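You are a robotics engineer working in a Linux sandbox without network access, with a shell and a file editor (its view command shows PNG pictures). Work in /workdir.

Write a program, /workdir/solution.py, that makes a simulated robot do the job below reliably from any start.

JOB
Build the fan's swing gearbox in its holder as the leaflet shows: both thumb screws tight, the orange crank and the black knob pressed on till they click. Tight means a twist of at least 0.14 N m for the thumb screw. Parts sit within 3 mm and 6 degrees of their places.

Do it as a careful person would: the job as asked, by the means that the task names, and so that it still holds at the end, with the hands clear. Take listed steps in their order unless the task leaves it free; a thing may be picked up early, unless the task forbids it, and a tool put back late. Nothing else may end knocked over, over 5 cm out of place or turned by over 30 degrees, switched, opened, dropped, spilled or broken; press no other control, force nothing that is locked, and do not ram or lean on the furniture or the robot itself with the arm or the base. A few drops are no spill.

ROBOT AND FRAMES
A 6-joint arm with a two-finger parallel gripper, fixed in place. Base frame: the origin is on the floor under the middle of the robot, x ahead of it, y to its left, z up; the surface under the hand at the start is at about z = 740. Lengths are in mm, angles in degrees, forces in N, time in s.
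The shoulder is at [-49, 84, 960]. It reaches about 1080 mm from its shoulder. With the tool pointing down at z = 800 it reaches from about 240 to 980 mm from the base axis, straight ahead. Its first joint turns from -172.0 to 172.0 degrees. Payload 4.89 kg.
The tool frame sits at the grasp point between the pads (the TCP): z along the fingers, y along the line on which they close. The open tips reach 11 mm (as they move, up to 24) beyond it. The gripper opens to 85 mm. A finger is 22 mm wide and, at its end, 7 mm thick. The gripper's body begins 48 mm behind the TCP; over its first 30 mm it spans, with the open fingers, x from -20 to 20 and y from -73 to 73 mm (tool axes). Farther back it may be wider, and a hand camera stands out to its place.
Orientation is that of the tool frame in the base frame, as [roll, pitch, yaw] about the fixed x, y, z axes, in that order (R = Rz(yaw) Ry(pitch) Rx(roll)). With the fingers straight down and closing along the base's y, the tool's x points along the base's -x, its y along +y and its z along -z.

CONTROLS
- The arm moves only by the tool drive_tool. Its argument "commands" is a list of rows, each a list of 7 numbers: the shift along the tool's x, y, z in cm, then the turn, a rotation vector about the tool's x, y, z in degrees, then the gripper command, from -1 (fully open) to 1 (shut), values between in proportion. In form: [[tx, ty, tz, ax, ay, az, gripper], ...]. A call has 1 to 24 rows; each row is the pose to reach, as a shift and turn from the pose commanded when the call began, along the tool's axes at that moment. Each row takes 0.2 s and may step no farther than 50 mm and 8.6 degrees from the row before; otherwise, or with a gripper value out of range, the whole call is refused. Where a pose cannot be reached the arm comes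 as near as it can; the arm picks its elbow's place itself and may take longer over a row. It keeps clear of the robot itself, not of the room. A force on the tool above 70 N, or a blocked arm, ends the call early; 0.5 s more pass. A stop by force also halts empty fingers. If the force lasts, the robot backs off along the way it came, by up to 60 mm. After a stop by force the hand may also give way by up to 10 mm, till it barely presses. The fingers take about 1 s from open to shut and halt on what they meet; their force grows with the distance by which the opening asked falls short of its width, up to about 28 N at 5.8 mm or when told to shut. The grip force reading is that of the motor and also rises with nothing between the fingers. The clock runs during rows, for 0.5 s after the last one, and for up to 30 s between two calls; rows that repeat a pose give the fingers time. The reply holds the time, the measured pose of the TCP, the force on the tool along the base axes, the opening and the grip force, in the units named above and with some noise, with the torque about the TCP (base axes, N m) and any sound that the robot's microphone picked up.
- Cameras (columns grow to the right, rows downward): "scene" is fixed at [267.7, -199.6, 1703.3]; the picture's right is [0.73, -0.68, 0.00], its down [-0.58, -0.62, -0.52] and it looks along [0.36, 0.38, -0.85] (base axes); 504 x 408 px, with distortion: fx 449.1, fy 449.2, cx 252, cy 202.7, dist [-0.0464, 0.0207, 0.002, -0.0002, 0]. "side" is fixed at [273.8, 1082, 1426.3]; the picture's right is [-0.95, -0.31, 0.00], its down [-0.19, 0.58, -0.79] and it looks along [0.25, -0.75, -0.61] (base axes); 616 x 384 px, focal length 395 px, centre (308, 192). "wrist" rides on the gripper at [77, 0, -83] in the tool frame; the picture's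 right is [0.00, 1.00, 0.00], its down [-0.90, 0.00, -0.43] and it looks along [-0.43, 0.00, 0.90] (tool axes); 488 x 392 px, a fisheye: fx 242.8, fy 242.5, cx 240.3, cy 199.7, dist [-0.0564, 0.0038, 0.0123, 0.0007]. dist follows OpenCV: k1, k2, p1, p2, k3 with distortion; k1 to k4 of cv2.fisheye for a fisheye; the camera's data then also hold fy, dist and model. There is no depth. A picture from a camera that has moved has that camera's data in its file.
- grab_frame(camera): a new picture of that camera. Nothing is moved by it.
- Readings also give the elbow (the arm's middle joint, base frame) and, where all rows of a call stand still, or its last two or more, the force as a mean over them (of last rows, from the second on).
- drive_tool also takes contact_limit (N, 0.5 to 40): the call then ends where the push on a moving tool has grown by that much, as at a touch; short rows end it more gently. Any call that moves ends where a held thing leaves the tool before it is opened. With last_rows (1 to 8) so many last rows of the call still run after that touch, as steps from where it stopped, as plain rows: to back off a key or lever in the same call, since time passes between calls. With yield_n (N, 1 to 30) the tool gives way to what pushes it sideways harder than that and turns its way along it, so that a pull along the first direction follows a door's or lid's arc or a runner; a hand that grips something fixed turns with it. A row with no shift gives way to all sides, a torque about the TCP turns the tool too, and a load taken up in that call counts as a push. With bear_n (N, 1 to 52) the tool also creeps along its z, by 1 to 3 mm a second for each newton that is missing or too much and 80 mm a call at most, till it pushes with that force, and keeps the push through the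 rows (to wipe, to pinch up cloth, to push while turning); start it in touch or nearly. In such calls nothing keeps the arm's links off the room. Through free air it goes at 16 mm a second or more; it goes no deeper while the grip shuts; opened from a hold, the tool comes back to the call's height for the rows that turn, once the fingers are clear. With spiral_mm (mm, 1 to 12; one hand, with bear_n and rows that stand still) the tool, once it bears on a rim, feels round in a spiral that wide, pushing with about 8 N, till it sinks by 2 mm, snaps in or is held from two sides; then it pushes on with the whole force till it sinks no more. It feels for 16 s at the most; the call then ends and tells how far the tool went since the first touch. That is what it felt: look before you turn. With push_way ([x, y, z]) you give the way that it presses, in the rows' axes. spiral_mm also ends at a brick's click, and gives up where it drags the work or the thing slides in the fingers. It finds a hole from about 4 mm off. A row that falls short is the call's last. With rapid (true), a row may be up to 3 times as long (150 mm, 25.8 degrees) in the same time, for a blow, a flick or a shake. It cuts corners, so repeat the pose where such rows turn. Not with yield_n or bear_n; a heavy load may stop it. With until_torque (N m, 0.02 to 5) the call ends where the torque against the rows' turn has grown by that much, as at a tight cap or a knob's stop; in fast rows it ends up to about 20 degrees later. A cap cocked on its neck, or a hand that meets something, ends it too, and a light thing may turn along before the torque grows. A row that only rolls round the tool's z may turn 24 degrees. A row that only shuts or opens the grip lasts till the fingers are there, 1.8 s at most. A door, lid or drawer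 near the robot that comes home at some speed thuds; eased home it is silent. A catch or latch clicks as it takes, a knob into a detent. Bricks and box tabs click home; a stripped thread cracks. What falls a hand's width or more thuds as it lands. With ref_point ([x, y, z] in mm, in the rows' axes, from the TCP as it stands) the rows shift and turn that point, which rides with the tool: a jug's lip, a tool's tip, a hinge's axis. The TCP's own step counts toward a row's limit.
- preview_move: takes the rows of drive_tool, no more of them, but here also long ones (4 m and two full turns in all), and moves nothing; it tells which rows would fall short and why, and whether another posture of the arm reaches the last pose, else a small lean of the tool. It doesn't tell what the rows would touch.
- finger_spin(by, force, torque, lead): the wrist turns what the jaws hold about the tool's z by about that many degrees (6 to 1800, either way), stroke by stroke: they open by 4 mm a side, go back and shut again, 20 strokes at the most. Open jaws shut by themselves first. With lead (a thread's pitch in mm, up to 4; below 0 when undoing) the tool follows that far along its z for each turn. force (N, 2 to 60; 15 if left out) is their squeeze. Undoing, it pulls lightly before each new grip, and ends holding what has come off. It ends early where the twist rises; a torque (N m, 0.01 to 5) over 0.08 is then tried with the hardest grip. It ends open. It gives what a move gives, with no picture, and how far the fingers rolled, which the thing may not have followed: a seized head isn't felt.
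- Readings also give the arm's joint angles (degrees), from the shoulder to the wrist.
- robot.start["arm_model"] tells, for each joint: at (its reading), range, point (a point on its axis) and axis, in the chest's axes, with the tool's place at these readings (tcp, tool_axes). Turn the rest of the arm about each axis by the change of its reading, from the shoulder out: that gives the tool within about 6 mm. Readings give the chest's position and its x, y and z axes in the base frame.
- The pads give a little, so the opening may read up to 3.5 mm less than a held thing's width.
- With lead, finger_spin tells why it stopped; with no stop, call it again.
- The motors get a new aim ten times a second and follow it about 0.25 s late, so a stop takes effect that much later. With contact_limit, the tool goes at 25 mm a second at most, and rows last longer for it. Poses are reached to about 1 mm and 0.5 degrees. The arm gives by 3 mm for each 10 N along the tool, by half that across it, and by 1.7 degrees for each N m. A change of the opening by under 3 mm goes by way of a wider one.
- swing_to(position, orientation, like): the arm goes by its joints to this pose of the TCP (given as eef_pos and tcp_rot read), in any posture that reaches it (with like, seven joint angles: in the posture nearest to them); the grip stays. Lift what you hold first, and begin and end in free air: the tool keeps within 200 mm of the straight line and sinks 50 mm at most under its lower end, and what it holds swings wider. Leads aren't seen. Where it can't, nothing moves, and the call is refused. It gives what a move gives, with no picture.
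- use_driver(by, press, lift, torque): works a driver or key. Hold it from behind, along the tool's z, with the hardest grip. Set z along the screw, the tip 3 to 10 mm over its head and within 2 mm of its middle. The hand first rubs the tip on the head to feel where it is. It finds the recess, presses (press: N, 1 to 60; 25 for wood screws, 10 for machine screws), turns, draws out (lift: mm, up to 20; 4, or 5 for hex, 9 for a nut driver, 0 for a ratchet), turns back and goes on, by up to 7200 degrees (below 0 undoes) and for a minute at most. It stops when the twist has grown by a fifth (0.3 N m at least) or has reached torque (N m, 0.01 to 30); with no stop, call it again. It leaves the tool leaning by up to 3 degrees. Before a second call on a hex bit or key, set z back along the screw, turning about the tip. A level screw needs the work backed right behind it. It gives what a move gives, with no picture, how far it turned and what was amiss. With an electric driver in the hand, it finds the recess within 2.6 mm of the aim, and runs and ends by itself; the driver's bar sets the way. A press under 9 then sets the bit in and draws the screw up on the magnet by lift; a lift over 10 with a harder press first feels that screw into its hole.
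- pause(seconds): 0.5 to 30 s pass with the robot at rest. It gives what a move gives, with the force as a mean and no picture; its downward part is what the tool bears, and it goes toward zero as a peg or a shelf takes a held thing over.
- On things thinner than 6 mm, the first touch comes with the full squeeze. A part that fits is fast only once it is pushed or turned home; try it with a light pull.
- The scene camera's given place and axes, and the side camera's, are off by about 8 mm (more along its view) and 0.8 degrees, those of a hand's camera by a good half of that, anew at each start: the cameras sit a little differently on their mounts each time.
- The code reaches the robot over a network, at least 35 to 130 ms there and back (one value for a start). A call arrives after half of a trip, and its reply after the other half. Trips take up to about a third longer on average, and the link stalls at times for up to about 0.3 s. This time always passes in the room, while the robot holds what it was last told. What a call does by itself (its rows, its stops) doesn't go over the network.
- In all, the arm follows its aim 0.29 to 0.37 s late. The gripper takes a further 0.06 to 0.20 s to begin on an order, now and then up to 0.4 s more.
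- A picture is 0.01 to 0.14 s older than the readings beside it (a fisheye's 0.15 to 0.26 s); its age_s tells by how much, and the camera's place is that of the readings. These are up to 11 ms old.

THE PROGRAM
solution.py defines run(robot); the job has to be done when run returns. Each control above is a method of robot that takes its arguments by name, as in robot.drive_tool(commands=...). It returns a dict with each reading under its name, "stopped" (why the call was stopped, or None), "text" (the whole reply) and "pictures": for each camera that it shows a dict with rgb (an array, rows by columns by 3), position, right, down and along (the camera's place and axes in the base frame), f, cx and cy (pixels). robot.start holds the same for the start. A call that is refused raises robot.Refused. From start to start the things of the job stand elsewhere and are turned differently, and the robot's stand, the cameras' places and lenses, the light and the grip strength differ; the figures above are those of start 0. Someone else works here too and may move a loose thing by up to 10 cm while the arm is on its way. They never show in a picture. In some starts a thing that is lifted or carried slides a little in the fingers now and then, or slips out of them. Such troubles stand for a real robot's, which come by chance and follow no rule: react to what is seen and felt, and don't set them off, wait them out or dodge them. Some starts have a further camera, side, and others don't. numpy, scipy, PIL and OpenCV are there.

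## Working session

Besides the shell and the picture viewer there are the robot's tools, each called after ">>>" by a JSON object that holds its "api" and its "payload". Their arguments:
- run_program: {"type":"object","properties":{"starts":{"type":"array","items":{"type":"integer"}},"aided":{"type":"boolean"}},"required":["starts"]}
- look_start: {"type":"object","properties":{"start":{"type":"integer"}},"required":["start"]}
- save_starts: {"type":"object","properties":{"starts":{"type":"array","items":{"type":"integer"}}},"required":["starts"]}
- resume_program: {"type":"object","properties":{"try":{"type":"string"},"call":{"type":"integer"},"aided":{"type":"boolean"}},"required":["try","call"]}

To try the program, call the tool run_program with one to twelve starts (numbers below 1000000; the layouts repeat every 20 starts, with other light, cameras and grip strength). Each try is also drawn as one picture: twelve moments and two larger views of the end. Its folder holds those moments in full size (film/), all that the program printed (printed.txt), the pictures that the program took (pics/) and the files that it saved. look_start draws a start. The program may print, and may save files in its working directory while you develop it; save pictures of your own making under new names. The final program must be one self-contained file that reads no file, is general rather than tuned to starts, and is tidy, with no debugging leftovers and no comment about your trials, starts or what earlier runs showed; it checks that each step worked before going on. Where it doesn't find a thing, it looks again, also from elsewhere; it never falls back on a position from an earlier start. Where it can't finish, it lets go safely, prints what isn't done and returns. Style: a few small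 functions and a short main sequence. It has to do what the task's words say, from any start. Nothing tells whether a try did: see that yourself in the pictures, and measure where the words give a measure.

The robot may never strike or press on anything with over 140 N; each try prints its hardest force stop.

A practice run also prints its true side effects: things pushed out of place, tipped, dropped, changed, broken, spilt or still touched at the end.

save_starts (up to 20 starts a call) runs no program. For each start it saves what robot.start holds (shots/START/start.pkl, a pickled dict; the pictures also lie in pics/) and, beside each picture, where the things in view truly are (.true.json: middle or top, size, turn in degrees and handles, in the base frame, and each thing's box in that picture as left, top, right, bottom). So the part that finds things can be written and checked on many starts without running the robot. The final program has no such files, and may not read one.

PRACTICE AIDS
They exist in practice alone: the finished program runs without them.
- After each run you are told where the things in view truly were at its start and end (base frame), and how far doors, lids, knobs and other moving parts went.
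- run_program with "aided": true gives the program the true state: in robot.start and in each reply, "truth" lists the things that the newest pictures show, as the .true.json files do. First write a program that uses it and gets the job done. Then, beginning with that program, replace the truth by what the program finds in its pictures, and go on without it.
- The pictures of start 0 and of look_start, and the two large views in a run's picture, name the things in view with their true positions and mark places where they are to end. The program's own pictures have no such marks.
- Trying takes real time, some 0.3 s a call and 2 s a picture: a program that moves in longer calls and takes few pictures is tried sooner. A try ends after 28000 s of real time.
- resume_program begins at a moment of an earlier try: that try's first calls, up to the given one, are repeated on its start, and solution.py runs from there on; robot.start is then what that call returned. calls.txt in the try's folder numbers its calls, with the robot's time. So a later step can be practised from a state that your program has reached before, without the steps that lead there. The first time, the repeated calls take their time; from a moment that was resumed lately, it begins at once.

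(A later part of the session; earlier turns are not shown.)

```bash
cd /workdir && sed -n 1,520p solution.py
```

```text
"""Build the fan's swing gearbox in its holder, as the leaflet shows.

The hand camera is calibrated on the holder. Every part is then found by its
colour, measured by fitting its shape to the edges in the pictures, checked in
the fingers, seated by feel and checked again in its place.
Lengths are in mm, angles in degrees; a pose is a 4 x 4 matrix.
"""
import functools
import itertools

import cv2
import numpy as np
from scipy import ndimage, optimize
from scipy.spatial.transform import Rotation

UP = np.array([0.0, 0.0, 1.0])
FIXED = 1e-3  # the doubt about a measure that a fit may not change


class Trouble(Exception):
    """A step did not work."""


# ---------------------------------------------------------------- poses

def unit(v):
    v = np.asarray(v, float)
    return v / np.maximum(np.linalg.norm(v, axis=-1, keepdims=True), 1e-9)


def pose(at=(0, 0, 0), turn=(0, 0, 0)):
    """Pose from a position and a rotation vector."""
    T = np.eye(4)
    T[:3, :3] = cv2.Rodrigues(np.radians(np.array(turn, float)))[0]
    T[:3, 3] = at
    return T


def yawed(at, yaw):
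    return pose(at, (0, 0, yaw))


def shifted(T, by):
    return pose(by) @ T


def inv(T):
    return np.linalg.inv(T)


def apply(T, points):
    return np.asarray(points, float) @ T[:3, :3].T + T[:3, 3]


def turn_of(T):
    return Rotation.from_matrix(T[:3, :3]).as_rotvec(degrees=True)


def bearing(v):
    return float(np.degrees(np.arctan2(v[1], v[0])))


def angle(a, b):
    return float(np.degrees(np.arccos(np.clip(unit(a) @ unit(b), -1, 1))))


def wrap(degrees):
    return (degrees + 180) % 360 - 180


def dist(a, b):
    return float(np.linalg.norm(np.subtract(a, b)))


def steps(reach, step):
    """Even steps to both sides of zero."""
    return np.arange(-int(reach / step), int(reach / step) + 1) * step


def grid(*axes):
    return np.stack(np.meshgrid(*axes, indexing="ij"), -1).reshape(-1, len(axes)).astype(float)


# ---------------------------------------------------------------- shapes

class Box:
    def __init__(self, x0, x1, y0, y1, z0, z1):
        self.lo, self.hi = np.array([x0, y0, z0], float), np.array([x1, y1, z1], float)

    def distance(self, P):
        q = np.maximum(self.lo - P, P - self.hi)
        return np.linalg.norm(np.maximum(q, 0), axis=-1) + np.minimum(q.max(-1), 0)

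    def span(self, origin, way):
        """Where rays enter and leave."""
        a, b = (self.lo - origin) / way, (self.hi - origin) / way
        return np.minimum(a, b).max(-1), np.maximum(a, b).min(-1)

    def creases(self):
        """Points on the edges, each with the normals of its two faces."""
        for k in range(3):
            i, j = (k + 1) % 3, (k + 2) % 3
            n = int(2.3 * (self.hi[k] - self.lo[k]) ** 0.55)
            for a, b in itertools.product((self.lo, self.hi), repeat=2):
                rows = np.zeros((n, 9))
                rows[:, k] = self.lo[k] + (np.arange(n) + 0.5) / n * (self.hi[k] - self.lo[k])
                rows[:, i], rows[:, j], rows[:, 3 + i], rows[:, 6 + j] = a[i], b[j], 1, 1
                yield rows

    def flanks(self, eye):
        return []


class Rod:
    """A cylinder along z."""

    def __init__(self, r, z0, z1, x=0.0, y=0.0):
        self.r, self.axis = r, np.array([x, y])
        self.lo, self.hi = np.array([x - r, y - r, z0], float), np.array([x + r, y + r, z1], float)

    def distance(self, P):
        a = np.linalg.norm(P[..., :2] - self.axis, axis=-1) - self.r
        b = np.maximum(self.lo[2] - P[..., 2], P[..., 2] - self.hi[2])
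        return np.hypot(np.maximum(a, 0), np.maximum(b, 0)) + np.minimum(np.maximum(a, b), 0)

    def span(self, origin, way):
        o, d = origin[:2] - self.axis, way[:, :2]
        dd = (d * d).sum(1)
        middle = -(d @ o) / dd
        square = middle ** 2 - (o @ o - self.r ** 2) / dd
        half = np.sign(square) * np.sqrt(abs(square))
        a, b = (self.lo[2] - origin[2]) / way[:, 2], (self.hi[2] - origin[2]) / way[:, 2]
        return np.maximum(middle - half, np.minimum(a, b)), np.minimum(middle + half, np.maximum(a, b))

    def creases(self):
        t = np.linspace(0, 2 * np.pi, 4 * int(3.1 * self.r ** 0.6), endpoint=False)
        out = np.c_[np.cos(t), np.sin(t), 0 * t]
        for z in (self.lo[2], self.hi[2]):
            yield np.c_[out * self.r + [*self.axis, z], out, 0 * out + UP]

    def flanks(self, eye):
        """Points on the two side lines as seen from eye, each with its normal."""
        to_eye = eye[:2] - self.axis
        if np.linalg.norm(to_eye) <= self.r:
            return
        n = int(2.3 * (self.hi[2] - self.lo[2]) ** 0.55)
        z = self.lo[2] + (np.arange(n) + 0.5) / n * (self.hi[2] - self.lo[2])
        for side in (-1, 1):
            t = np.arctan2(to_eye[1], to_eye[0]) + side * np.arccos(self.r / np.linalg.norm(to_eye))
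            out = np.tile([np.cos(t), np.sin(t), 0], (n, 1))
            yield np.c_[out[:, :2] * self.r + self.axis, z, out]


class Solid:
    """Boxes and rods joined, with others cut away."""

    def __init__(self, add, cut=()):
        self.add, self.cut = list(add), list(cut)
        self.lo = np.min([p.lo for p in self.add], 0)
        self.hi = np.max([p.hi for p in self.add], 0)
        self.middle = (self.lo + self.hi) / 2
        self.corners = np.array(list(itertools.product(*zip(self.lo, self.hi))))
        self.radius = dist(self.lo, self.hi) / 2
        rows = np.vstack([c for p in self.add + self.cut for c in p.creases()])
        P, a, b = rows[:, :3], rows[:, 3:6], rows[:, 6:]
        filled = sum(self.distance(P + 0.1 * (i * a + j * b)) < 0 for i in (-1, 1) for j in (-1, 1))
        self.points, self.tangents = P[filled % 2 == 1], np.cross(a, b)[filled % 2 == 1]

    def distance(self, P):
        d = np.min([p.distance(P) for p in self.add], 0)
        return np.max([d] + [-p.distance(P) for p in self.cut], 0)

    def cast(self, origin, way):
        """How far along each ray the solid is met (inf where it is missed)."""
        way = np.where(abs(way) < 1e-9, 1e-9, way)
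        holes = [p.span(origin, way) for p in self.cut]
        first = np.full(len(way), np.inf)
        for p in self.add:
            t, leave = p.span(origin, way)
            for a, b in holes + holes:
                t = np.where((a <= t + 1e-9) & (t < b), b, t)
            first = np.where((0 < t) & (t < leave - 1e-9), np.minimum(t, first), first)
        return first

    def outline(self, eye):
        """Edge points and their tangents for a look from eye, hidden ones included."""
        rows = np.vstack([np.zeros((0, 6))] + [f for p in self.add for f in p.flanks(eye)])
        P, out = rows[:, :3], rows[:, 3:]
        P = P[(self.distance(P + 0.1 * out) > 0) & (self.distance(P - 0.1 * out) < 0)]
        return np.vstack([self.points, P]), np.vstack([self.tangents, 0 * P + UP])


# ---------------------------------------------------------------- the parts

UPRIGHT, LYING, INVERTED, HALF_TURN = (0, 0, 0), (0, 90, 0), (0, 180, 0), (0, 0, 180)


class Kind:
    """A kind of thing. Its frame has z along its axis and the origin under its foot.

    rests: turns in which it can lie on the table, the usual one first; its leanings add those against something
    twins: turns about its middle that leave it the same; a lathed one may also spin
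    pinches: where the fingers can hold it
    seats: its places in the case's frame
    entry: the height over its seat at which it first meets what guides it
    """

    def __init__(self, name, colour, solid, rests=(UPRIGHT,), twins=(), lathed=False, pinches=(), seats=(), entry=0.0):
        self.name, self.colour, self.solid, self.lathed = name, colour, solid, lathed
        self.pinches, self.seats, self.entry = pinches, seats, entry
        self.rests = [pose(turn=turn) for turn in rests]
        self.twins = [pose(solid.middle, turn) @ pose(-solid.middle) for turn in [UPRIGHT, *twins]]
        if lathed:
            slants = [(0, tilt, 0) for tilt in range(10, 100 if twins else 190, 14)]
        else:
            tilts, sides = np.array([240, 480]) / solid.radius, ((1, 0), (0, 1), (-1, 0), (0, -1))
            slants = [(tilt * x, tilt * y, 0) for tilt in tilts for x, y in sides]
        self.leanings = self.rests + [pose(turn=turn) for turn in slants]


def pinch(width, heights, spread=0.0, at=(0, 0, 0), turn=(0, 0, 0)):
    """A frame whose y is the closing line, the width there, and the patch that the pads can touch."""
    patch = itertools.product(np.linspace(-spread, spread, 1 + int(spread)), [0], np.arange(*heights, 0.5) + 0.25)
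    return pose(at, turn), width, np.array(list(patch))


def ring(name, colour, outer, height, width, seats, entry, rests=(UPRIGHT, LYING)):
    """A part that goes on a shaft either way up."""
    return Kind(name, colour, Solid([Rod(outer, 0, height)], [Rod(3.2, 0, height)]), rests, [INVERTED], True,
                [pinch(width, (0, height))], [pose(at) for at in seats], entry)


SPINDLE_X, GEAR_X, WORM_X, LUG_X = -10.0, 16.4, -30.7, 51.3
BOSSES, LUGS = (SPINDLE_X, GEAR_X), (LUG_X, -LUG_X)

CASE = Kind("gear case", "grey", Solid(
    [Box(-43, 43, -28, 28, 0, 4), Box(-43, -40.1, -28, 28, 0, 38), Box(40.1, 43, -28, 28, 0, 38),
     Box(-43, 43, -28, -25.1, 0, 38), Box(-43, 43, 25.1, 28, 0, 38), Box(-6, 6, 28, 34, 0, 6)]
    + [Rod(6.85, 22, 38, x) for x in LUGS] + [Rod(8.9, 4, 9.1, x) for x in BOSSES],
    [Box(-36.85, -24.55, -28, 28, 18, 38)] + [Rod(6, 4, 9.1, x) for x in BOSSES] + [Rod(2.9, 25, 38, x) for x in LUGS]),
    [UPRIGHT, (90, 0, 0), (-100, 0, 0), INVERTED], seats=[pose()], entry=6,
    pinches=[pinch(56, (7, 38), 12)] + [pinch(18, (22, 38), at=(x, 0, 0), turn=(0, 0, 90)) for x in (-49.1, 49.1)])
BUSH = ring("brass bush", "brass", 5.85, 11.9, 11.7, [(x, 0, 4) for x in BOSSES], 5.1)
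SADDLE = Kind("worm saddle", "green", Solid(
    [Box(-8.5, 8.5, -4, 4, 0, 19.6)],
    [Box(-3.45, 3.45, -4, 4, 4.8, 19.6), Box(5.7, 8.5, -1.9, 1.9, 0, 19.6), Box(-8.5, -5.7, -1.9, 1.9, 0, 19.6)]),
    [UPRIGHT, (90, 0, 0), LYING, INVERTED], [HALF_TURN], seats=[pose((WORM_X, y, 18)) for y in (26.5, -26.5)], entry=20,
    pinches=[pinch(7.8, (0, 19.6), 8), pinch(17, (0, 19.6), 3.5, turn=(0, 0, 90)),
             pinch(19.6, (-4, 4), 8, (0, 0, 9.8), (90, 0, 0))])
SPINDLE = Kind("clutch spindle", "grey", Solid([Rod(3, 1, 61), Rod(2, 0, 1), Rod(7.8, 10.6, 17)]),
               [UPRIGHT, (0, 96, 0)], lathed=True, pinches=[pinch(6, (20, 60))],
               seats=[pose((SPINDLE_X, 0, 6))], entry=10)
GEAR = Kind("large gear", "grey", Solid([Rod(3, 1, 54), Rod(2, 0, 1), Rod(19.5, 11.2, 16)]),
            [UPRIGHT, (0, 33, 0), (0, 113, 0)], lathed=True, pinches=[pinch(6, (18, 53))],
            seats=[pose((GEAR_X, 0, 6))], entry=10)
SLEEVE = ring("gear sleeve", "grey", 5.95, 15, 11.8, [(GEAR_X, 0, 22)], 38.5)
WHEEL = ring("worm wheel", "yellow", 15.4, 7, 29, [(SPINDLE_X, 0, 23)], 44.5, rests=[UPRIGHT])
WORM = Kind("worm shaft", "grey", Solid([Rod(2, 0, 74), Rod(3, 1.5, 72.5), Rod(4.5, 15, 59)]),
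            [LYING], lathed=True, seats=[pose((WORM_X, 37, 25.8), (90, 0, 0))], entry=15,
            pinches=[pinch(74, (-2.5, 2.5), 2, (0, 0, 37), (90, 0, 0)), pinch(10, (25, 49))])
COLLAR = ring("clutch collar", "scarlet", 8.9, 6.7, 17.6, [(SPINDLE_X, 0, 30)], 37.5)
COVER = Kind("gearbox cover", "blue", Solid(
    [Box(-43.1, 43.1, -28, 28, 0, 3.5), Box(-LUG_X, LUG_X, -4.5, 4.5, 0, 3.5)]
    + [Rod(6.9, 0, 3.5, x) for x in LUGS] + [Rod(8.9, 3.5, 11.8, x) for x in BOSSES],
    [Rod(3.5, 0, 11.8, x) for x in BOSSES] + [Rod(2.6, 0, 3.5, x) for x in LUGS]),
    [UPRIGHT, INVERTED], seats=[pose((0, 0, 38))], entry=29.6,
    pinches=[pinch(56, (0, 3.5), 20), pinch(44, (3.5, 11.8), at=(3.2, 0, 0), turn=(0, 0, 90))]
    + [pinch(17.6, (3.5, 11.8), at=(x, 0, 0), turn=(0, 0, a)) for x in BOSSES for a in (-25, 0, 25)])
SCREW = Kind("thumb screw", "brass", Solid([Rod(1.5, 0, 12.2), Rod(4.7, 12.2, 20.55), Rod(10.6, 20.55, 31)]),
             [UPRIGHT, (0, 66, 0), LYING, INVERTED], lathed=True, pinches=[pinch(21.5, (20.5, 31))],
             seats=[pose((x, 0, 33.5)) for x in LUGS], entry=8)
KNOB = Kind("pull knob", "black", Solid([Rod(6.25, 0, 10.6), Rod(9.2, 10.6, 20.5)], [Rod(3.1, 0, 9.5)]),
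            [UPRIGHT, (0, 75, 0), LYING, INVERTED], lathed=True, pinches=[pinch(18.5, (10.6, 20.5))],
            seats=[pose((SPINDLE_X, 0, 58.3))], entry=9.3)
CRANK = Kind("swing crank", "orange", Solid([Rod(12.9, 0, 9.6), Rod(2, 9.6, 17, 9)], [Rod(3.2, 0, 9.6)]),
             [UPRIGHT, LYING, (0, 199, 0)], pinches=[pinch(25.3, (0, 9.6), turn=(0, 0, a)) for a in range(0, 180, 45)],
             seats=[pose((GEAR_X, 0, 50.8))], entry=10)
PIN = Kind("crank pin", "grey", Solid(CRANK.solid.add[1:]))
PARTS = [CASE, BUSH, SADDLE, SPINDLE, GEAR, SLEEVE, WHEEL, WORM, COLLAR, COVER, SCREW, KNOB, CRANK]  # in their order
PRESSED = [KNOB, CRANK]

LABEL = Kind("label", "grey", Solid([Box(-35.3, 35.3, -52.3, -40.05, 0, 0.15)]))
PLATE = Solid([Box(-74.8, 74.8, -55.75, 55.75, -10, 0)] + LABEL.solid.add)
HOLDER = Kind("holder", "red", Solid(PLATE.add + [
    Box(-36, 36, -35.3, -30, 0, 6), Box(-36, -7.6, 30, 35.3, 0, 6), Box(7.6, 36, 30, 35.3, 0, 6),
    Box(45, 50.4, -22, 22, 0, 6), Box(-50.4, -45, -22, 22, 0, 6)]))
RESTS = [
    Kind("rack", "wood", Solid([Box(-99.7, 99.7, -29.5, 29.5, 0, 5), Box(-82, 82, -12, 12, 5, 19.5)],
                               [Rod(4, 9, 19.5, x) for x in (-5, 5)]), twins=[HALF_TURN]),
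    Kind("cover rest", "wood", Solid([Box(-74.5, 74.5, -44.7, 44.7, 0, 5)]
                                     + [Box(x - 4, x + 4, -22, 22, 5, 19) for x in (-32.2, 15.4)])),
    Kind("cradle", "wood", Solid([Box(-23.7, 23.7, -46.8, 46.8, 0, 5)]
                                 + [Box(-9, 9, y - 3, y + 3, 5, 17.6) for y in (-29, 29)],
                                 [Box(-3.5, 3.5, -40, 40, 13, 17.6)]), twins=[HALF_TURN])]
PERCHES = {SPINDLE: 9.3, WORM: 11.5}  # how high these parts lie in their rests
LEAFLET = Kind("leaflet", "grey", Solid([Box(-215, 215, 0, 130, 0, 312)]))
LEAFLET_LEAN = 28


# ---------------------------------------------------------------- the arm

def tip_depth(gap):
    """How far the finger tips reach beyond the TCP at an opening."""
    return float(np.interp(gap, [0, 13, 25, 42, 59, 72, 85], [23.8, 23.9, 23.4, 21.8, 18.9, 15.5, 10.8]))


def hand_down(at, heading, lean=0.0):
    """Tool pose with the fingers down and the camera looking toward heading."""
    return yawed(at, heading) @ pose(turn=(0, 180 - lean, 0))


def backed(tools, way):
    """Tool poses, drawn back along the pads as steeply upward as can be."""
    tools, across = np.array(tools), tools[..., :3, 1]
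    tools[..., :3, 3] += way * unit(UP - across * across[..., 2:])
    return tools


@functools.lru_cache(None)
def hand_solid(gap):
    """What the camera sees of the hand, in the tool frame."""
    tip, g = tip_depth(gap), gap / 2
    half = [(11, g, g + 7, tip - 38, tip), (7.5, g + 7, g + 13, tip - 45, tip - 6),
            (14, g + 2, g + 34, tip - 60, tip - 40), (19.5, g / 2, g + 16, tip - 75, tip - 42)]
    return Solid([Box(-x, x, *sorted((side * a, side * b)), z0, z1) for x, a, b, z0, z1 in half for side in (-1, 1)]
                 + [Box(-20, 20, -75, 75, -120, -48)])


@functools.lru_cache(None)
def hand_balls(gap):
    """Balls (x, y, z, radius) that fill the hand, in the tool frame."""
    tip, g = tip_depth(gap), gap / 2
    half = [(x, g + y, tip - 1, 1) for x in (-10, -5, 0, 5, 10) for y in (1, 5.5)]
    half += [(x, g + 3.5, tip - z, 3.5) for x in (-8, 0, 8) for z in (6, 12, 19, 26, 33)]
    half += [(x, g + 9, tip - z, 4) for x in (-4, 4) for z in (9, 18, 27, 36)]
    half += [(x, g + y, tip - z, 7) for x in (-9, 9) for y, z in ((8, 46), (18, 52), (27, 52))]
    half += [(x, g / 2 + 14, tip - 66, 8) for x in (-12, 12)]
    half += [(0, g / 2 + 40, tip - 70, 15), (0, 25, -72, 21), (0, 54, -72, 21)]
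    body = [(0, 0, z, 44) for z in (-112, -145, -180)] + [(-48, 0, -135, 30)]
    camera = [(82, 0, -93, 21), (60, 0, -118, 12)]
    return np.array(half + [(x, -y, z, r) for x, y, z, r in half] + body + camera, float)


class Arm:
    """Moves the tool and keeps track of the pose that it was last told."""

    def __init__(self, robot):
        self.robot, self.reading = robot, robot.start
        self.aim, self.opening, self.heard = self.tool, 85.0, ""
        model = robot.start["arm_model"]
        base, shoulder, _, elbow, wrist, bend, roll = np.array(model["point"])
        across, along = np.array(model["axis"][1]), np.array(model["axis"][6])
        roll = roll + (bend - roll) @ along * along
        self.base = base + robot.start["chest position"]
        self.offset, self.wrist_offset = (roll - base) @ across, (wrist - base) @ across
        self.hand_length, self.wrist_length = dist(roll, model["tcp"]), dist(roll, bend)
        self.length = sum(np.linalg.norm(np.cross(v, across)) for v in (elbow - shoulder, wrist - elbow))

    @property
    def tool(self):
        turn = Rotation.from_euler("xyz", self.reading["tcp_rot"], degrees=True)
        return pose(self.reading["eef_pos"], turn.as_rotvec(degrees=True))

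    @property
    def gap(self):
        return self.reading["finger_gap"]

    def postures(self, poses):
        """For each tool pose: the reach to spare, the last joint's angle, and balls that fill the wrist."""
        x, y, z, tcp = np.asarray(poses)[:, :3].transpose(2, 0, 1)
        roll = tcp - self.hand_length * z - self.base
        radius = np.hypot(roll[:, 0], roll[:, 1])
        first = np.arctan2(roll[:, 1], roll[:, 0]) - np.arcsin(np.minimum(self.offset / radius, 1))
        across = np.c_[-np.sin(first), np.cos(first), 0 * first]
        out = unit(np.cross(z, across))
        bend = roll - self.wrist_length * out
        stretch = bend - self.offset * across
        spin = np.degrees(np.arctan2((y * out).sum(1), -(x * out).sum(1)))
        spare = np.min([self.length - 8 - np.linalg.norm(stretch, axis=1), radius - self.offset - 100,
                        2 * (169 - abs(spin)), 300 * (0.9 - abs((z * across).sum(1)))], 0)
        wrist = stretch + self.wrist_offset * across
        balls = np.stack([roll + 30 * z, roll - 20 * z, bend, wrist, wrist - 90 * unit(stretch)], 1) + self.base
        return spare, spin, np.pad(balls, [(0, 0), (0, 0), (0, 1)], constant_values=58)

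    def within_reach(self, T):
        """The pose, moved toward the shoulder or away from it as far as needed."""
        inward = unit((self.base - T[:3, 3]) * [1, 1, 0])
        poses = [shifted(T, inward * way) for way in sorted(range(-300, 500, 10), key=abs)]
        return poses[np.argmax(self.postures(poses)[0] > 15)]

    def call(self, name, **arguments):
        """Use one of the robot's controls. Gives why it stopped, if it did."""
        try:
            self.reading = getattr(self.robot, name)(**arguments)
        except self.robot.Refused as refusal:
            raise Trouble(f"a move was refused ({refusal})") from refusal
        self.heard += str(self.reading.get("heard", ""))
        return self.reading["stopped"] or ""

    def drive(self, path, **options):
        """Go through tool poses, one a row. False if the arm was stopped on the way."""
        for first in range(0, len(path), 24):
            start, poses = self.aim, path[first:first + 24]
            rows = [np.r_[S[:3, 3] / 10, turn_of(S), 1 - self.opening / 42.5].tolist() for S in inv(start) @ poses]
            stopped = self.call("drive_tool", commands=rows, **options)
            self.aim = poses[-1]
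            miss = inv(self.aim) @ self.tool
            if "on the row's line" in stopped:
                way = [T for a, b in zip([start, *poses], poses) for T in self.line(a, b, 0.2, 0.2)]
                self.aim = way[np.linalg.norm((way - self.tool) * [20, 20, 20, 1], axis=(1, 2)).argmin()]
                return False
            if stopped or np.linalg.norm(np.r_[miss[:3, 3], 3 * turn_of(miss)]) > 8:
                self.aim = self.tool
                return False
        share = np.interp(dist(start[:3, 3], self.aim[:3, 3]), [0, 2], [0, 0.25])
        self.aim = self.aim @ pose(share * miss[:3, 3], share * turn_of(miss))
        return True

    def line(self, start, goal, step=40.0, turn=7.5):
        """Poses on a straight way, turning the way round that the last joint allows."""
        def split(T):
            tilt = unit(np.cross(-UP, T[:3, 2])) * angle(-UP, T[:3, 2])
            outward, spin = bearing(T[:3, 3] - self.base), self.postures([T])[1][0]
            heading = wrap(bearing(-(pose(turn=-tilt) @ T)[:3, 0]) - outward)
            return np.r_[T[:3, 3], tilt, outward - spin + wrap(heading + spin)]

        a, b = split(start), split(goal)
        n = int(max(dist(a[:3], b[:3]) / step, (dist(a[3:6], b[3:6]) + abs(a[6] - b[6])) / turn)) + 1
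        return [pose(q[:3], q[3:6]) @ hand_down((0, 0, 0), q[6]) for q in np.linspace(a, b, n + 1)[1:]]

    def move(self, goal, step=40.0, rest=0, **options):
        return self.drive(self.line(self.aim, goal, step) + [goal] * rest, **options)

    def rise(self, height, step=15.0, **options):
        return self.move(shifted(self.aim, height * UP), step, **options)

    def fingers(self, opening):
        self.opening = float(np.clip(opening, 0, 85))
        self.drive([self.aim] * 2)


# ---------------------------------------------------------------- pictures

SURE, LIKELY, FAINT, GONE = 0.55, 0.42, 0.3, 0.12  # levels of likeness
FAR = 1e4  # the depth of a pixel that no known thing hides
TABLE_RGB = np.array([86.0, 134.0, 139.0], np.float32)
COLOURS = {  # ranges of hue, saturation and brightness
    "table": [((174, 200), (0.24, 0.7), (40, 999))],
    "grey": [((-99, 399), (-1, 0.2), (50, 999))],
    "black": [((-99, 399), (-1, 0.18), (-99, 130)), ((165, 205), (0, 2), (-99, 55))],
    "red": [((-15, 15), (0.33, 2), (30, 999))],
    "scarlet": [((-15, 15), (0.45, 2), (150, 999)), ((-15, 15), (0.66, 2), (60, 999))],
    "orange": [((17, 33), (0.57, 2), (40, 999))],
    "wood": [((21, 36), (0.33, 0.65), (40, 999))],
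    "brass": [((35, 125), (0.24, 2), (20, 999)), ((28, 40), (0.7, 2), (20, 999))],
    "yellow": [((44, 75), (0.38, 2), (40, 999))],
    "green": [((125, 169), (0.35, 2), (5, 999))],
    "blue": [((205, 240), (0.22, 2), (25, 999))],
}


class Lens:
    """The hand camera: its fisheye and its place on the tool."""

    def __init__(self, picture, tool):
        self.focal, self.centre = np.array([picture["f"], picture["fy"]]), np.array([picture["cx"], picture["cy"]])
        self.bend = np.r_[picture["dist"][::-1], 1]
        self.mount = inv(tool) @ self.told(picture)
        self.told_turn = self.mount[:3, :3].copy()
        rows, columns = np.indices(picture["rgb"].shape[:2])
        self.rays = self.ray(np.dstack([columns, rows]))

    @staticmethod
    def told(picture):
        axes = Rotation.from_matrix(np.array([picture[k] for k in ("right", "down", "along")]).T)
        return pose(picture["position"], axes.as_rotvec(degrees=True))

    def ray(self, uv):
        flat, table = (uv - self.centre) / self.focal, np.linspace(0, 2.2, 200)
        off = np.interp(np.linalg.norm(flat, axis=-1, keepdims=True), table * np.polyval(self.bend, table ** 2), table)
        return np.concatenate([unit(flat) * np.sin(off), np.cos(off)], -1)

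    def project(self, P):
        side = np.hypot(P[..., 0], P[..., 1]) + 1e-9
        off = np.minimum(np.arctan2(side, P[..., 2]), 2.2)
        return P[..., :2] * (off * np.polyval(self.bend, off ** 2) / side)[..., None] * self.focal + self.centre


class View:
    """A picture of the hand camera, with its colours balanced on the table."""

    def __init__(self, lens, picture, tcp, gap):
        self.lens, self.raw, self.gap = lens, picture["rgb"], gap
        self.tool = pose(tcp)
        self.tool[:3, :3] = lens.told(picture)[:3, :3] @ lens.told_turn.T
        some = self.raw[::4, ::4].reshape(-1, 3).astype(np.float32)
        teal = some[(some[:, 1:].min(1) > 1.1 * some[:, 0] + 8) & (some[:, 2] < 1.4 * some[:, 1])]
        self.rgb = self.raw * (TABLE_RGB / np.median(teal if len(teal) > 100 else some + 1, axis=0))

    @property
    def camera(self):
        return self.tool @ self.lens.mount

    @property
    def eye(self):
        return self.camera[:3, 3]

    def project(self, P):
        return self.lens.project(apply(inv(self.camera), P))

    def coloured(self, colour, window=np.s_[:, :]):
        """How well each pixel has the colour, from 0 to 1."""
        hsv = cv2.cvtColor(cv2.GaussianBlur(self.rgb[window], (0, 0), 0.6), cv2.COLOR_RGB2HSV)
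        hsv[..., 0] = (hsv[..., 0] + 60) % 360 - 60
        inside = [np.minimum(hsv - lo, hi - hsv) / [5, 0.08, 20] for lo, hi in map(np.transpose, COLOURS[colour])]
        return np.float32(np.clip(np.max(np.min(inside, 3), 0) + 0.5, 0, 1))

    @functools.lru_cache(200)
    def patches(self, colour):
        """The pixels of a colour that lie over the table."""
```

```bash
cd /workdir && sed -n 520,880p solution.py
```

```text
        """The pixels of a colour that lie over the table."""
        table, over = ndimage.binary_erosion(self.coloured("table") > 0.5, iterations=4), np.zeros(self.rgb.shape[:2])
        if table.any():
            cv2.fillConvexPoly(over, cv2.convexHull(np.int32(np.argwhere(table)[:, ::-1])), 1)
        return ndimage.binary_opening(ndimage.binary_closing(over * self.coloured(colour) > 0.5), np.ones((3, 3)))

    def shows_table(self, points):
        """How well the bare table is seen at each of the points."""
        bare = self.coloured("table") * (self.depth([]) >= FAR)
        return ndimage.map_coordinates(bare, self.project(points).T[::-1], order=1)

    def window(self, points, rim=3):
        uv, size = self.project(points), np.array(self.rgb.shape[1::-1])
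        lo = np.clip(uv.min(0).astype(int) - rim, 0, size - 2)
        hi = np.clip(uv.max(0).astype(int) + rim + 1, lo + 2, size)
        return np.s_[lo[1]:hi[1], lo[0]:hi[0]]

    def depth(self, things, window=np.s_[:, :]):
        """How far each pixel sees till the hand or one of the things is in the way."""
        depth = np.zeros(self.rgb.shape[:2], np.float32)
        depth[window] = np.where(self.lens.rays[window][..., 2] > 0.47, FAR, 0)
        for solid, T in [(hand_solid(round(self.gap, 1)), self.tool)] + [(t.kind.solid, t.pose) for t in things]:
            part = self.window(apply(T, solid.points))
            open_, camera = depth[part] > 0, inv(T) @ self.camera
            if open_.any():
                hits = solid.cast(camera[:3, 3], self.lens.rays[part][open_] @ camera[:3, :3].T)
                depth[part][open_] = np.minimum(depth[part][open_], hits)
        return depth[window]

    def slopes_across(self, uv, normals):
        """For sets of points: the course of the picture's slope along their normals, at a common contrast."""
        smooth = cv2.GaussianBlur(np.sqrt(self.rgb + 10), (0, 0), 0.7)
        profile = [cv2.remap(smooth, np.float32(uv + k * normals), None, cv2.INTER_LINEAR) for k in steps(3, 1)]
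        slope = np.linalg.norm(np.diff(np.stack(profile, 2), axis=2), axis=3)
        slope -= slope.mean(2, keepdims=True)
        return slope / np.sqrt((slope ** 2).sum(2, keepdims=True) + 0.1)

    def nearest_edges(self, uv, normals, reach):
        """Along each normal: how many pixels off the likeliest edge lies, and its strength."""
        offsets = np.arange(-reach - 1, reach + 1.01, 0.25)
        line = uv[:, None] + offsets[:, None] * normals[:, None]
        aside = (normals[:, ::-1] * [1, -1])[:, None]
        profile = sum(cv2.remap(self.rgb, np.float32(line + k * aside), None, cv2.INTER_CUBIC) for k in (-1, 0, 1))
        slope = np.linalg.norm(ndimage.gaussian_filter1d(profile, 2, axis=1, order=1, mode="nearest"), axis=2) * 4 / 3
        before, here, after, offsets = slope[:, :-2], slope[:, 1:-1], slope[:, 2:], offsets[1:-1]
        peaks = (here >= before) & (here > after) & (abs(offsets) <= reach)
        merit = peaks * np.sqrt(here) * np.exp(-(offsets / reach) ** 2)
        best = np.arange(len(uv)), merit.argmax(1)
        shift = (before - after)[best] / np.minimum((before - 2 * here + after)[best], -1e-6) / 8
        return (offsets[best[1]] + shift) * peaks[best], here[best] * peaks[best]


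class Sight:
    """What a view shows round a place, where other things may hide a part of it."""

    def __init__(self, view, centre, radius, others):
        self.view, self.centre = view, centre
        self.scale = view.lens.focal[0] / dist(centre, view.eye)
        self.window = view.window(centre + radius * unit(list(itertools.product((-1, 0, 1), repeat=3))))
        self.corner = np.array([self.window[1].start, self.window[0].start])
        self.depth = ndimage.minimum_filter(view.depth(others, self.window), 3, mode="constant")
        self.maps = {}

    def index(self, uv):
        u, v = np.moveaxis(np.rint(uv - self.corner).astype(np.int32), -1, 0)
        return np.clip(v, 0, len(self.depth) - 1), np.clip(u, 0, self.depth.shape[1] - 1)

    def edges(self, solid, T):
        """A solid's edge points that face the camera: in its frame, as pixels, their normals and their distance."""
        eye = apply(inv(T), self.view.eye)
        P, tangents = solid.outline(eye)
        far = np.linalg.norm(P - eye, axis=1)
        shown = solid.cast(eye, unit(P - eye)) > far - 0.7
        uv, ahead = self.view.project(apply(T, [P[shown], (P + 0.1 * tangents)[shown]]))
        return P[shown], uv, unit(ahead - uv)[:, ::-1] * [1, -1], far[shown] - 3

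    def evidence(self, colour, grain):
        """Maps from 0 to 1: edges in eight directions, the colour, and its absence."""
        if (colour, grain) not in self.maps:
            blur = max(0.6, grain * self.scale / 2)
            smooth = cv2.GaussianBlur(np.sqrt(self.view.rgb[self.window] + 10), (0, 0), blur)
            down, right = np.gradient(smooth, axis=(0, 1))
            slopes = np.linalg.norm([right * np.cos(a) + down * np.sin(a) for a in np.arange(8) * np.pi / 8], axis=3)
            slopes = np.maximum(slopes - np.roll(slopes, 4, 0), 0) * np.hypot(blur, 1)
            nearby = ndimage.maximum_filter(slopes.max(0), 2 * int(blur + 1.5) + 1)
            tint = self.view.coloured(colour, self.window)
            self.maps[colour, grain] = np.float32([*np.minimum(slopes / (0.3 + 0.5 * nearby), 1), tint, 1 - tint])
        return self.maps[colour, grain]

    def likeness(self, kind, T, shifts, grain):
        """How well the picture agrees with the thing at T, for each of the shifts; 1 at best."""
        _, uv, normals, far = self.edges(kind.solid, T)
        layers = np.rint(np.arctan2(normals[:, 1], normals[:, 0]) * 8 / np.pi).astype(int) % 8
        aside = max(1.5, 1.2 * grain * self.scale) * normals[::2]
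        beside = np.vstack([uv[::2] + aside, uv[::2] - aside])
        camera = inv(T) @ self.view.camera
        outside = np.isinf(kind.solid.cast(camera[:3, 3], self.view.lens.ray(beside) @ camera[:3, :3].T))
        layers, far = np.r_[layers, 8 + outside], np.r_[far, far[::2], far[::2]]
        group = np.maximum(layers - 7, 0)
        middle = apply(T, kind.solid.middle)
        slide = self.view.project(middle + shifts) - self.view.project(middle)
        where = self.index(np.vstack([uv, beside]) + slide[:, None])
        shown = self.depth[where] > far + (shifts @ unit(middle - self.view.eye))[:, None]
        values = np.where(shown, self.evidence(kind.colour, grain)[(layers, *where)], np.array([0.35, 0.5, 0.8])[group])
        return (values @ (1 / np.bincount(group)[group]) - 1) / 2


def fit_edges(solid, sights, place, doubt, reaches, guess=0.0):
    """Find the x (about 0, give or take doubt) for which the solid at place(x, view) lies on the pictures' edges."""
    x, prior = np.zeros(len(doubt)) + guess, np.diag(1 / np.square(doubt))
    for reach in reaches:
        rows = []
        for sight in sights:
            view = sight.view
            P, uv, normals, far = sight.edges(solid, place(x, view))
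            moved = [view.project(apply(place(x + e, view), P)) for e in 1e-3 * np.eye(len(x))]
            off, strength = view.nearest_edges(uv, normals, reach)
            shown = sight.depth[sight.index(uv)] > far
            rows.append(np.c_[((moved - uv) * normals).sum(2).T * 1e3, off, strength][shown])
        J, (off, strength) = np.vstack(rows)[:, :-2], np.vstack(rows)[:, -2:].T
        step = 0 * x
        for _ in range(6):
            weight = np.clip((strength - 2) / 12, 0, 1) / (1 + ((off - J @ step) / (0.45 * reach)) ** 2) ** 2
            step = np.linalg.solve(J.T @ (J * weight[:, None]) + prior, J.T @ (weight * off) - prior @ x)
        x = x + step
    return x


def refine(kind, T, sights, doubt, axes=np.eye(4), pivot=None, reach=2.0):
    """Fit a pose closely; doubt is along and about the given axes. Gives (likeness, pose)."""
    frame = pose(apply(T, kind.solid.middle if pivot is None else pivot), turn_of(axes))

    def place(x, view=None):
        return frame @ pose(x[:3], x[3:]) @ inv(frame) @ T

    reaches = np.geomspace(max(reach * max(s.scale for s in sights), 2), 1.3, 4 + int(reach / 1.5))
    T = place(fit_edges(kind.solid, sights, place, doubt, reaches))
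    return float(np.mean([s.likeness(kind, T, np.zeros((1, 3)), 0.8) for s in sights])), T


def best_places(kind, sights, poses, shifts, grain):
    """Each pose at the shift that suits it best, the likeliest first."""
    found = []
    for T in poses:
        likeness = np.mean([s.likeness(kind, T, shifts, grain) for s in sights], 0)
        found.append((likeness.max(), shifted(T, shifts[likeness.argmax()])))
    return sorted(found, key=lambda f: -f[0])


def calibrate(lens, far, close, holder):
    """Correct the camera's mount till all views agree on where the holder is. Gives the holder's pose."""
    def place(x, view):
        return view.camera @ inv(view.camera @ pose(x[:3], x[3:6])) @ holder @ yawed(x[6:9], x[9])

    def misses(x):
        return np.hstack([x / doubt] + [(place(x, view) - T)[:3, 3] / 3 for view, T in zip(close, rough)])

    sights, doubt = [Sight(view, holder[:3, 3], 140, []) for view in far + close], [5, 5, 10, 1, 1, 1, 10, 10, 3, 5]
    poses, shifts = [shifted(holder, z * UP) for z in steps(36, 6)], grid(steps(50, 2), steps(50, 2), [0])
    rough = [best_places(HOLDER, [sight], poses, shifts, 4)[0][1] for sight in sights[len(far):]]
    x = optimize.least_squares(misses, np.zeros(10), loss="soft_l1").x
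    x = fit_edges(PLATE, sights, place, doubt, (10, 10, 7, 7, 5, 3, 2, 1.5, 1.2, 1), x)
    if np.mean([s.likeness(HOLDER, place(x, s.view), np.zeros((1, 3)), 0.8) for s in sights[len(far):]]) < SURE:
        raise Trouble("the views of the holder don't agree")
    lens.mount = lens.mount @ pose(x[:3], x[3:6])
    return holder @ yawed(x[6:9], x[9])


# ---------------------------------------------------------------- what is where

class Thing:
    """A thing on the bench. Once it is fitted, seat is its pose in the case's frame."""

    def __init__(self, kind, T):
        self.kind, self.pose, self.seat = kind, T, None

    @property
    def middle(self):
        return apply(self.pose, self.kind.solid.middle)


def likeliest(fits):
    return max(fits, key=lambda fit: fit[0], default=(0, None))


def tidy(kind, T):
    """The same placement, told as upright as can be; a lathed part's y is level."""
    T = max(T @ kind.twins, key=lambda T: round(T[2, 2], 3))
    return T @ yawed((0, 0, 0), bearing(-T[2])) if kind.lathed else T


def lowered(kind, T, level):
    """The pose, with the part's lowest point at that level."""
    return shifted(T, (level - apply(T, kind.solid.points)[:, 2].min()) * UP)


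def at_rest(kind, T, level):
    """The nearest pose in which the part lies on a surface at that level."""
    T = tidy(kind, T)
    up, middle = max((T[:3, :3] @ rest[2, :3] for rest in kind.rests), key=lambda v: v[2]), apply(T, kind.solid.middle)
    return lowered(kind, pose(middle, unit(np.cross(up, UP)) * angle(up, UP)) @ pose(-middle) @ T, level)


def turned_by_mark(mark, T, sights, yaws, reach):
    """T, turned by that yaw at which its mark shows best, as (the mark's likeness, pose)."""
    shifts, poses = grid(steps(reach, 2), steps(reach, 2), [0]), [T @ yawed((0, 0, 0), yaw) for yaw in yaws]
    return likeliest((best_places(mark, sights, [S], shifts, 1 + reach / 6)[0][0], S) for S in poses)


class Bench:
    """The table and the things on it, as far as the pictures have shown them."""

    def __init__(self):
        self.table, self.things = 740.0, []

    def add(self, kind, T):
        self.things.append(Thing(kind, T))
        return self.things[-1]

    def loose(self, kind):
        return [t for t in self.things if t.kind is kind and t.seat is None]

    def seated(self, kind):
        return [t for t in self.things if t.kind is kind and t.seat is not None]

    def room(self, centres, radii, skip=(), enough=25.0):
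        """How far each ball is from the nearest thing, up to enough; the table doesn't count."""
        P, radii = centres.reshape(-1, 3), np.broadcast_to(radii, centres.shape[:-1]).ravel()
        room, (x, y, z) = np.full(len(P), enough), P.T.copy()
        for thing in self.things:
            outline = apply(thing.pose, thing.kind.solid.corners)
            near = np.flatnonzero(z - radii < outline[:, 2].max() + enough)
            aside = np.hypot(x[near] - outline[:, 0].mean(), y[near] - outline[:, 1].mean()) - radii[near]
            near = near[aside < thing.kind.solid.radius + enough]
            if len(near) and thing not in skip:
                distance = thing.kind.solid.distance(apply(inv(thing.pose), P[near]))
                room[near] = np.minimum(room[near], distance - radii[near])
        return room.reshape(centres.shape[:-1])

    def sights(self, views, centre, radius, skip=None, most=3):
        """The nearest views in which the hand doesn't hide the place."""
        def shows(view):
            return np.median(view.depth([], view.window([centre], 8))) > dist(centre, view.eye)

        near = itertools.islice(filter(shows, sorted(views, key=lambda v: dist(v.eye, centre))), most)
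        return [Sight(view, centre, radius, [t for t in self.things if t is not skip]) for view in near]

    def spots(self, kind, views, rests):
        """Unexplained patches of the kind's colour, those of its size first: places, each with the slant to the eye."""
        known = [t for t in self.things if t.kind.colour == kind.colour or t.kind not in (HOLDER, CASE, COVER, *RESTS)]
        areas = [cv2.contourArea(cv2.convexHull(np.float32(apply(rest, kind.solid.points)[:, :2]))) for rest in rests]
        found = []
        for view in views:
            unexplained = ndimage.minimum_filter(view.depth(known), 5) >= FAR
            patches = ndimage.label(view.patches(kind.colour) & unexplained)[0]
            for label in 1 + np.flatnonzero(np.bincount(patches.ravel())[1:] > 15):
                ways = view.lens.rays[patches == label] @ view.camera[:3, :3].T
                slant = ways.mean(0) / min(ways[:, 2].mean(), -0.1)
                place = view.eye + slant * (self.table + 10 - view.eye[2])
                far = dist(place, view.eye)
                misfit = abs(np.log(len(ways) * (far / view.lens.focal[0]) ** 2 / np.array(areas))).min()
                if misfit < 1.3 and np.hypot(*slant[:2]) < 1.6:
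                    found.append((misfit + np.log(far), place, slant))
        spots = []
        for _, place, slant in sorted(found, key=lambda f: f[0]):
            if all(dist(place, p) > 0.3 * kind.solid.radius + 5 + 10 * np.hypot(*slant[:2]) for p, _ in spots):
                spots.append((place, slant))
        return spots

    def match(self, kind, views, place, slant, rests):
        """The best way for the kind to lie at a spot, as (likeness, pose)."""
        radius = kind.solid.radius
        grain, sights = max(1.5, radius / 14), self.sights(views, place, 1.5 * radius + 25)
        aside, heights = steps(0.4 * radius + 2, grain), np.arange(0, 21 if kind in PARTS else 1, max(3, 2 * grain))
        shifts, rough = grid(aside, aside, heights) @ [[1, 0, 0], [0, 1, 0], slant], []
        for rest in rests if sights else []:
            T = lowered(kind, rest @ pose(-kind.solid.middle), self.table)
            spot = (place + slant * (apply(T, kind.solid.middle) - place)[2]) * [1, 1, 0]
            yaws = [0] if kind.lathed and abs(rest[2, 2]) > 0.99 else np.arange(0, 360, 100 * grain / radius)
            rough.append(best_places(kind, sights, [yawed(spot, yaw) @ T for yaw in yaws], shifts, grain))
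        usual = [guess for found in rough[:1] for guess in found[:3]]
        unusual = sorted((found[0] for found in rough[1:]), key=lambda f: -f[0])[:5]
        return likeliest(self.fit(kind, T, sights, 1.5 * grain) for likeness, T in usual + unusual if likeness > FAINT)

    def oddness(self, kind, T, on_table):
        """What speaks against a pose: the part would hang in the air, or stick in something."""
        points = apply(T, kind.solid.points)
        room, sunk = self.room(points, 0, self.loose(kind)).min(), self.table - points[:, 2].min()
        hanging = room > 3 and not on_table
        return np.interp(sunk, [1, 4], [0, 0.3]) + np.interp(-room, [1.2, 2.5], [0, 0.14]) + 0.11 * hanging

    def fit(self, kind, T, sights, reach):
        """The best close fit, as (likeness, pose): on the table, in a wooden rest, level on something, or leaning."""
        def attempt(start, lift, lean, odd):
            likeness, S = refine(kind, start, sights, [4, 4, lift, lean, lean, 15], reach=reach * (1 + lift / 2))
            return likeness - odd - (self.oddness(kind, S, start is flat) if kind in PARTS else 0), S

        flat = at_rest(kind, T, self.table)
        height = (apply(T, kind.solid.middle) - apply(flat, kind.solid.middle))[2]
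        fits = [attempt(flat, FIXED, FIXED, 0)]
        if abs(height - PERCHES.get(kind, np.inf)) < 5 and angle(flat[2, :3], kind.rests[0][2, :3]) < 1:
            fits.append(attempt(shifted(flat, PERCHES[kind] * UP), FIXED, FIXED, -0.1))
        if kind in PARTS:
            fits += [attempt(shifted(flat, height * UP), 2, FIXED, 0.025), attempt(T, 2, 4, 0.05)]
        likeness, T = likeliest(fits)
        if kind is CRANK and T[2, 2] > 0.5:
            pin, T = turned_by_mark(PIN, T, sights, range(0, 360, 2), 0)
            likeness += 0.4 * (pin - FAINT)
        return likeness, T

    def discover(self, kind, views, rests, least=LIKELY):
        """Add the likeliest thing of the kind that the views show and that is not yet known."""
        best = 0, None
        for place, slant in self.spots(kind, views, rests):
            if best[0] < SURE:
                best = likeliest([best, self.match(kind, views, place, slant, rests)])
        return self.add(kind, best[1]) if best[0] > least else None

    def follow(self, thing, views, reach):
        """Measure a loose thing anew, within reach of where it was. Gives its likeness."""
        kind, middle = thing.kind, thing.middle
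        sights = self.sights(views, middle, kind.solid.radius + reach + 8, thing)
        if not sights:
            return 0
        turns = [0] if kind.lathed else [0, -8, 8, 180, 172, 188][:6 // len(kind.twins)]
        poses = [pose(middle, turn * thing.pose[:3, 2]) @ pose(-middle) @ thing.pose for turn in turns]
        shifts = grid(steps(reach, 1), steps(reach, 1), steps(2 * len(sights) - 2, 2))
        rough = best_places(kind, sights, poses, shifts, 1.5)
        likeness, T = likeliest(self.fit(kind, T, sights, 1.5) for _, T in rough[:3])
        if likeness > FAINT:
            thing.pose = T
        return likeness

    def discover_leaflet(self, holder, views):
        """The leaflet stands behind the holder, where its footprint hides the table from every view."""
        def border(rim):
            half = LEAFLET.solid.hi[0]
            return np.vstack([grid(steps(half, 20), [-rim], [0]), grid([-half - rim, half + rim], [15, 35, 55], [0])])

        xs, ys, outside, inside = steps(800, 4), steps(600, 4), border(6), border(-6)
        ground = apply(holder, grid(xs, ys, [PLATE.lo[2]]))
        bare = np.max([view.shows_table(ground) for view in views], 0).reshape(len(xs), len(ys))
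        places, found = grid(steps(400, 4), 280 + steps(180, 4), [0]), []
        for yaw in steps(20, 1):
            cells = [(places[:, None] + apply(yawed((800, 600, 0), yaw), rim)).T[:2] / 4 for rim in (outside, inside)]
            contrast = np.subtract(*[ndimage.map_coordinates(bare, c, order=1).mean(0) for c in cells])
            found.append((contrast.max(), holder @ yawed(places[contrast.argmax()], yaw)))
        contrast, T = likeliest(found)
        return self.add(LEAFLET, T @ pose(PLATE.lo[2] * UP, (-LEAFLET_LEAN, 0, 0))) if contrast > FAINT else None


# ---------------------------------------------------------------- the hand among the things

class Hand(Arm):
    """The arm with its camera, what it knows of the bench, and the part that it holds."""

    def __init__(self, robot):
        super().__init__(robot)
        self.bench, self.lens = Bench(), Lens(robot.start["pictures"]["wrist"], self.tool)
        self.held = self.grip = self.width = self.as_taken = self.holder = None
        self.failed_grasps = []
```

```bash
cd /workdir && cat runs/030_start237/printed.txt | head -50; ls runs/030_start237/pics | wc -l; cat t28.py; cat t16.py | head -40; ls shots
```

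```text
Trying to fit the clutch collar: it is not to be found.
356
# t28.py runs : redo the survey's discovery offline, and compare with the truth
from lib import *
import sys,types
def go(name):
    d,V=run_of(name); S=[v for v in V if v.tag==('survey',)]; wide=S[-14:-6]; st=V[len(S)].state; t0=time.process_time()
    h=types.SimpleNamespace(bench=Bench(),holder=st['holder']); b=h.bench; note_fixtures(h,wide)
    for kind in RESTS + sorted(PARTS, key=lambda k: -np.prod(k.solid.hi - k.solid.lo)):
        for _ in kind.seats or [None]: b.discover(kind, wide, kind.rests[:1])
    for kind in PARTS:
        for _ in kind.seats[len(b.loose(kind)):]: b.discover(kind, wide, kind.rests)
    TR=[u for v in wide for u in v.truth]; o=f'{name} t{time.process_time()-t0:.0f} n{len(b.things)}'
    for k in PARTS:
        if len(b.loose(k))<len(k.seats): o+=f' MISSING {k.name}'
        for t in b.loose(k):
            u=min([u for u in TR if u['name']==k.name],key=lambda u:dist(u['centre'],t.middle)); e=dist(u['centre'],t.middle)
            if e>4: o+=f' {k.name}:{e:.0f}'
    W=[w for w in V if w.tag[:2]==('clutch collar','locate')][-2:]
    if W:
        b=state_bench(W[-1].state); o+=' collar %.2f'%b.follow(b.loose(COLLAR)[0],W,5) if b.loose(COLLAR) else ''
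        for w in V:
            if w.tag==('clutch collar','is_seated'):
                h.bench=state_bench(w.state); o+=' seated '+' '.join('%.2f'%seen_in_place(h,h.bench.seated(COLLAR)[0],w,l) for l in (0,4.5,7,10))
    return o
import multiprocessing as mp
print('\n'.join(mp.Pool(2).map(go,[f[5:] for a in sys.argv[1:] for f in sorted(glob.glob(f'runs/{a}*'))],1)))
from lib import *
import sys
class Rb: pass
def hand_of(s,run='014'):
    r=Rb(); r.start=pickle.load(open(f'shots/{s%20}/start.pkl','rb')); h=Hand(r); h.bench=bench_of(f'runs/{run}_start{s}/bench.pkl'); h.holder=h.bench.things[0].pose; return h
def report(h,th,target):
    t=time.time(); k=th.kind
    try: th.pose,G,w=choose_grasp(h,th,target); G=th.pose@G
    except Trouble as e: return f'{k.name} FAIL t{time.time()-t:.1f}'
    hold=inv(th.pose)@G; ends,c,dr,fin=destinations(h,th,target); cost,i=cheapest(h,th,ends,hold,c,(w,w+6),99)
    if i is None: return f'{k.name} NO END'
    P=inv(h.holder)@ends[i]@hold
    room=h.room(np.array([ends[i]@hold]),hand_balls(w+6),th,12.)[0][0]
    return f"{k.name:15s} w{w} tip{apply(hold,(0,0,tip_depth(w))).round(1)} lean {angle(G[:3,2],-UP):.0f}/{angle(P[:3,2],-UP):.0f} head {bearing(-P[:3,0]):.0f} final {fin[i]} tilt {angle(tidy(k,ends[i])[:3,2],UP):.0f} drop {dr[i]} room {room:.1f} cost {cost:.1f} t{time.time()-t:.1f}"
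def go(s):
    h=hand_of(s); o=[str(s)]
    for k in PARTS:
        for seat in k.seats:
            if not h.bench.loose(k): continue
            th=h.bench.loose(k)[0]; o.append(report(h,th,h.holder@seat)); th.pose=h.holder@seat; th.seat=seat
    return '\n'.join(o)
if __name__=='__main__':
    import multiprocessing as mp
    print('\n'.join(mp.Pool(2).map(go,[int(a) for a in sys.argv[1:]],1)))
0
1
10
11
12
13
14
15
16
17
18
19
2
205
3
4
5
6
7
8
9
```

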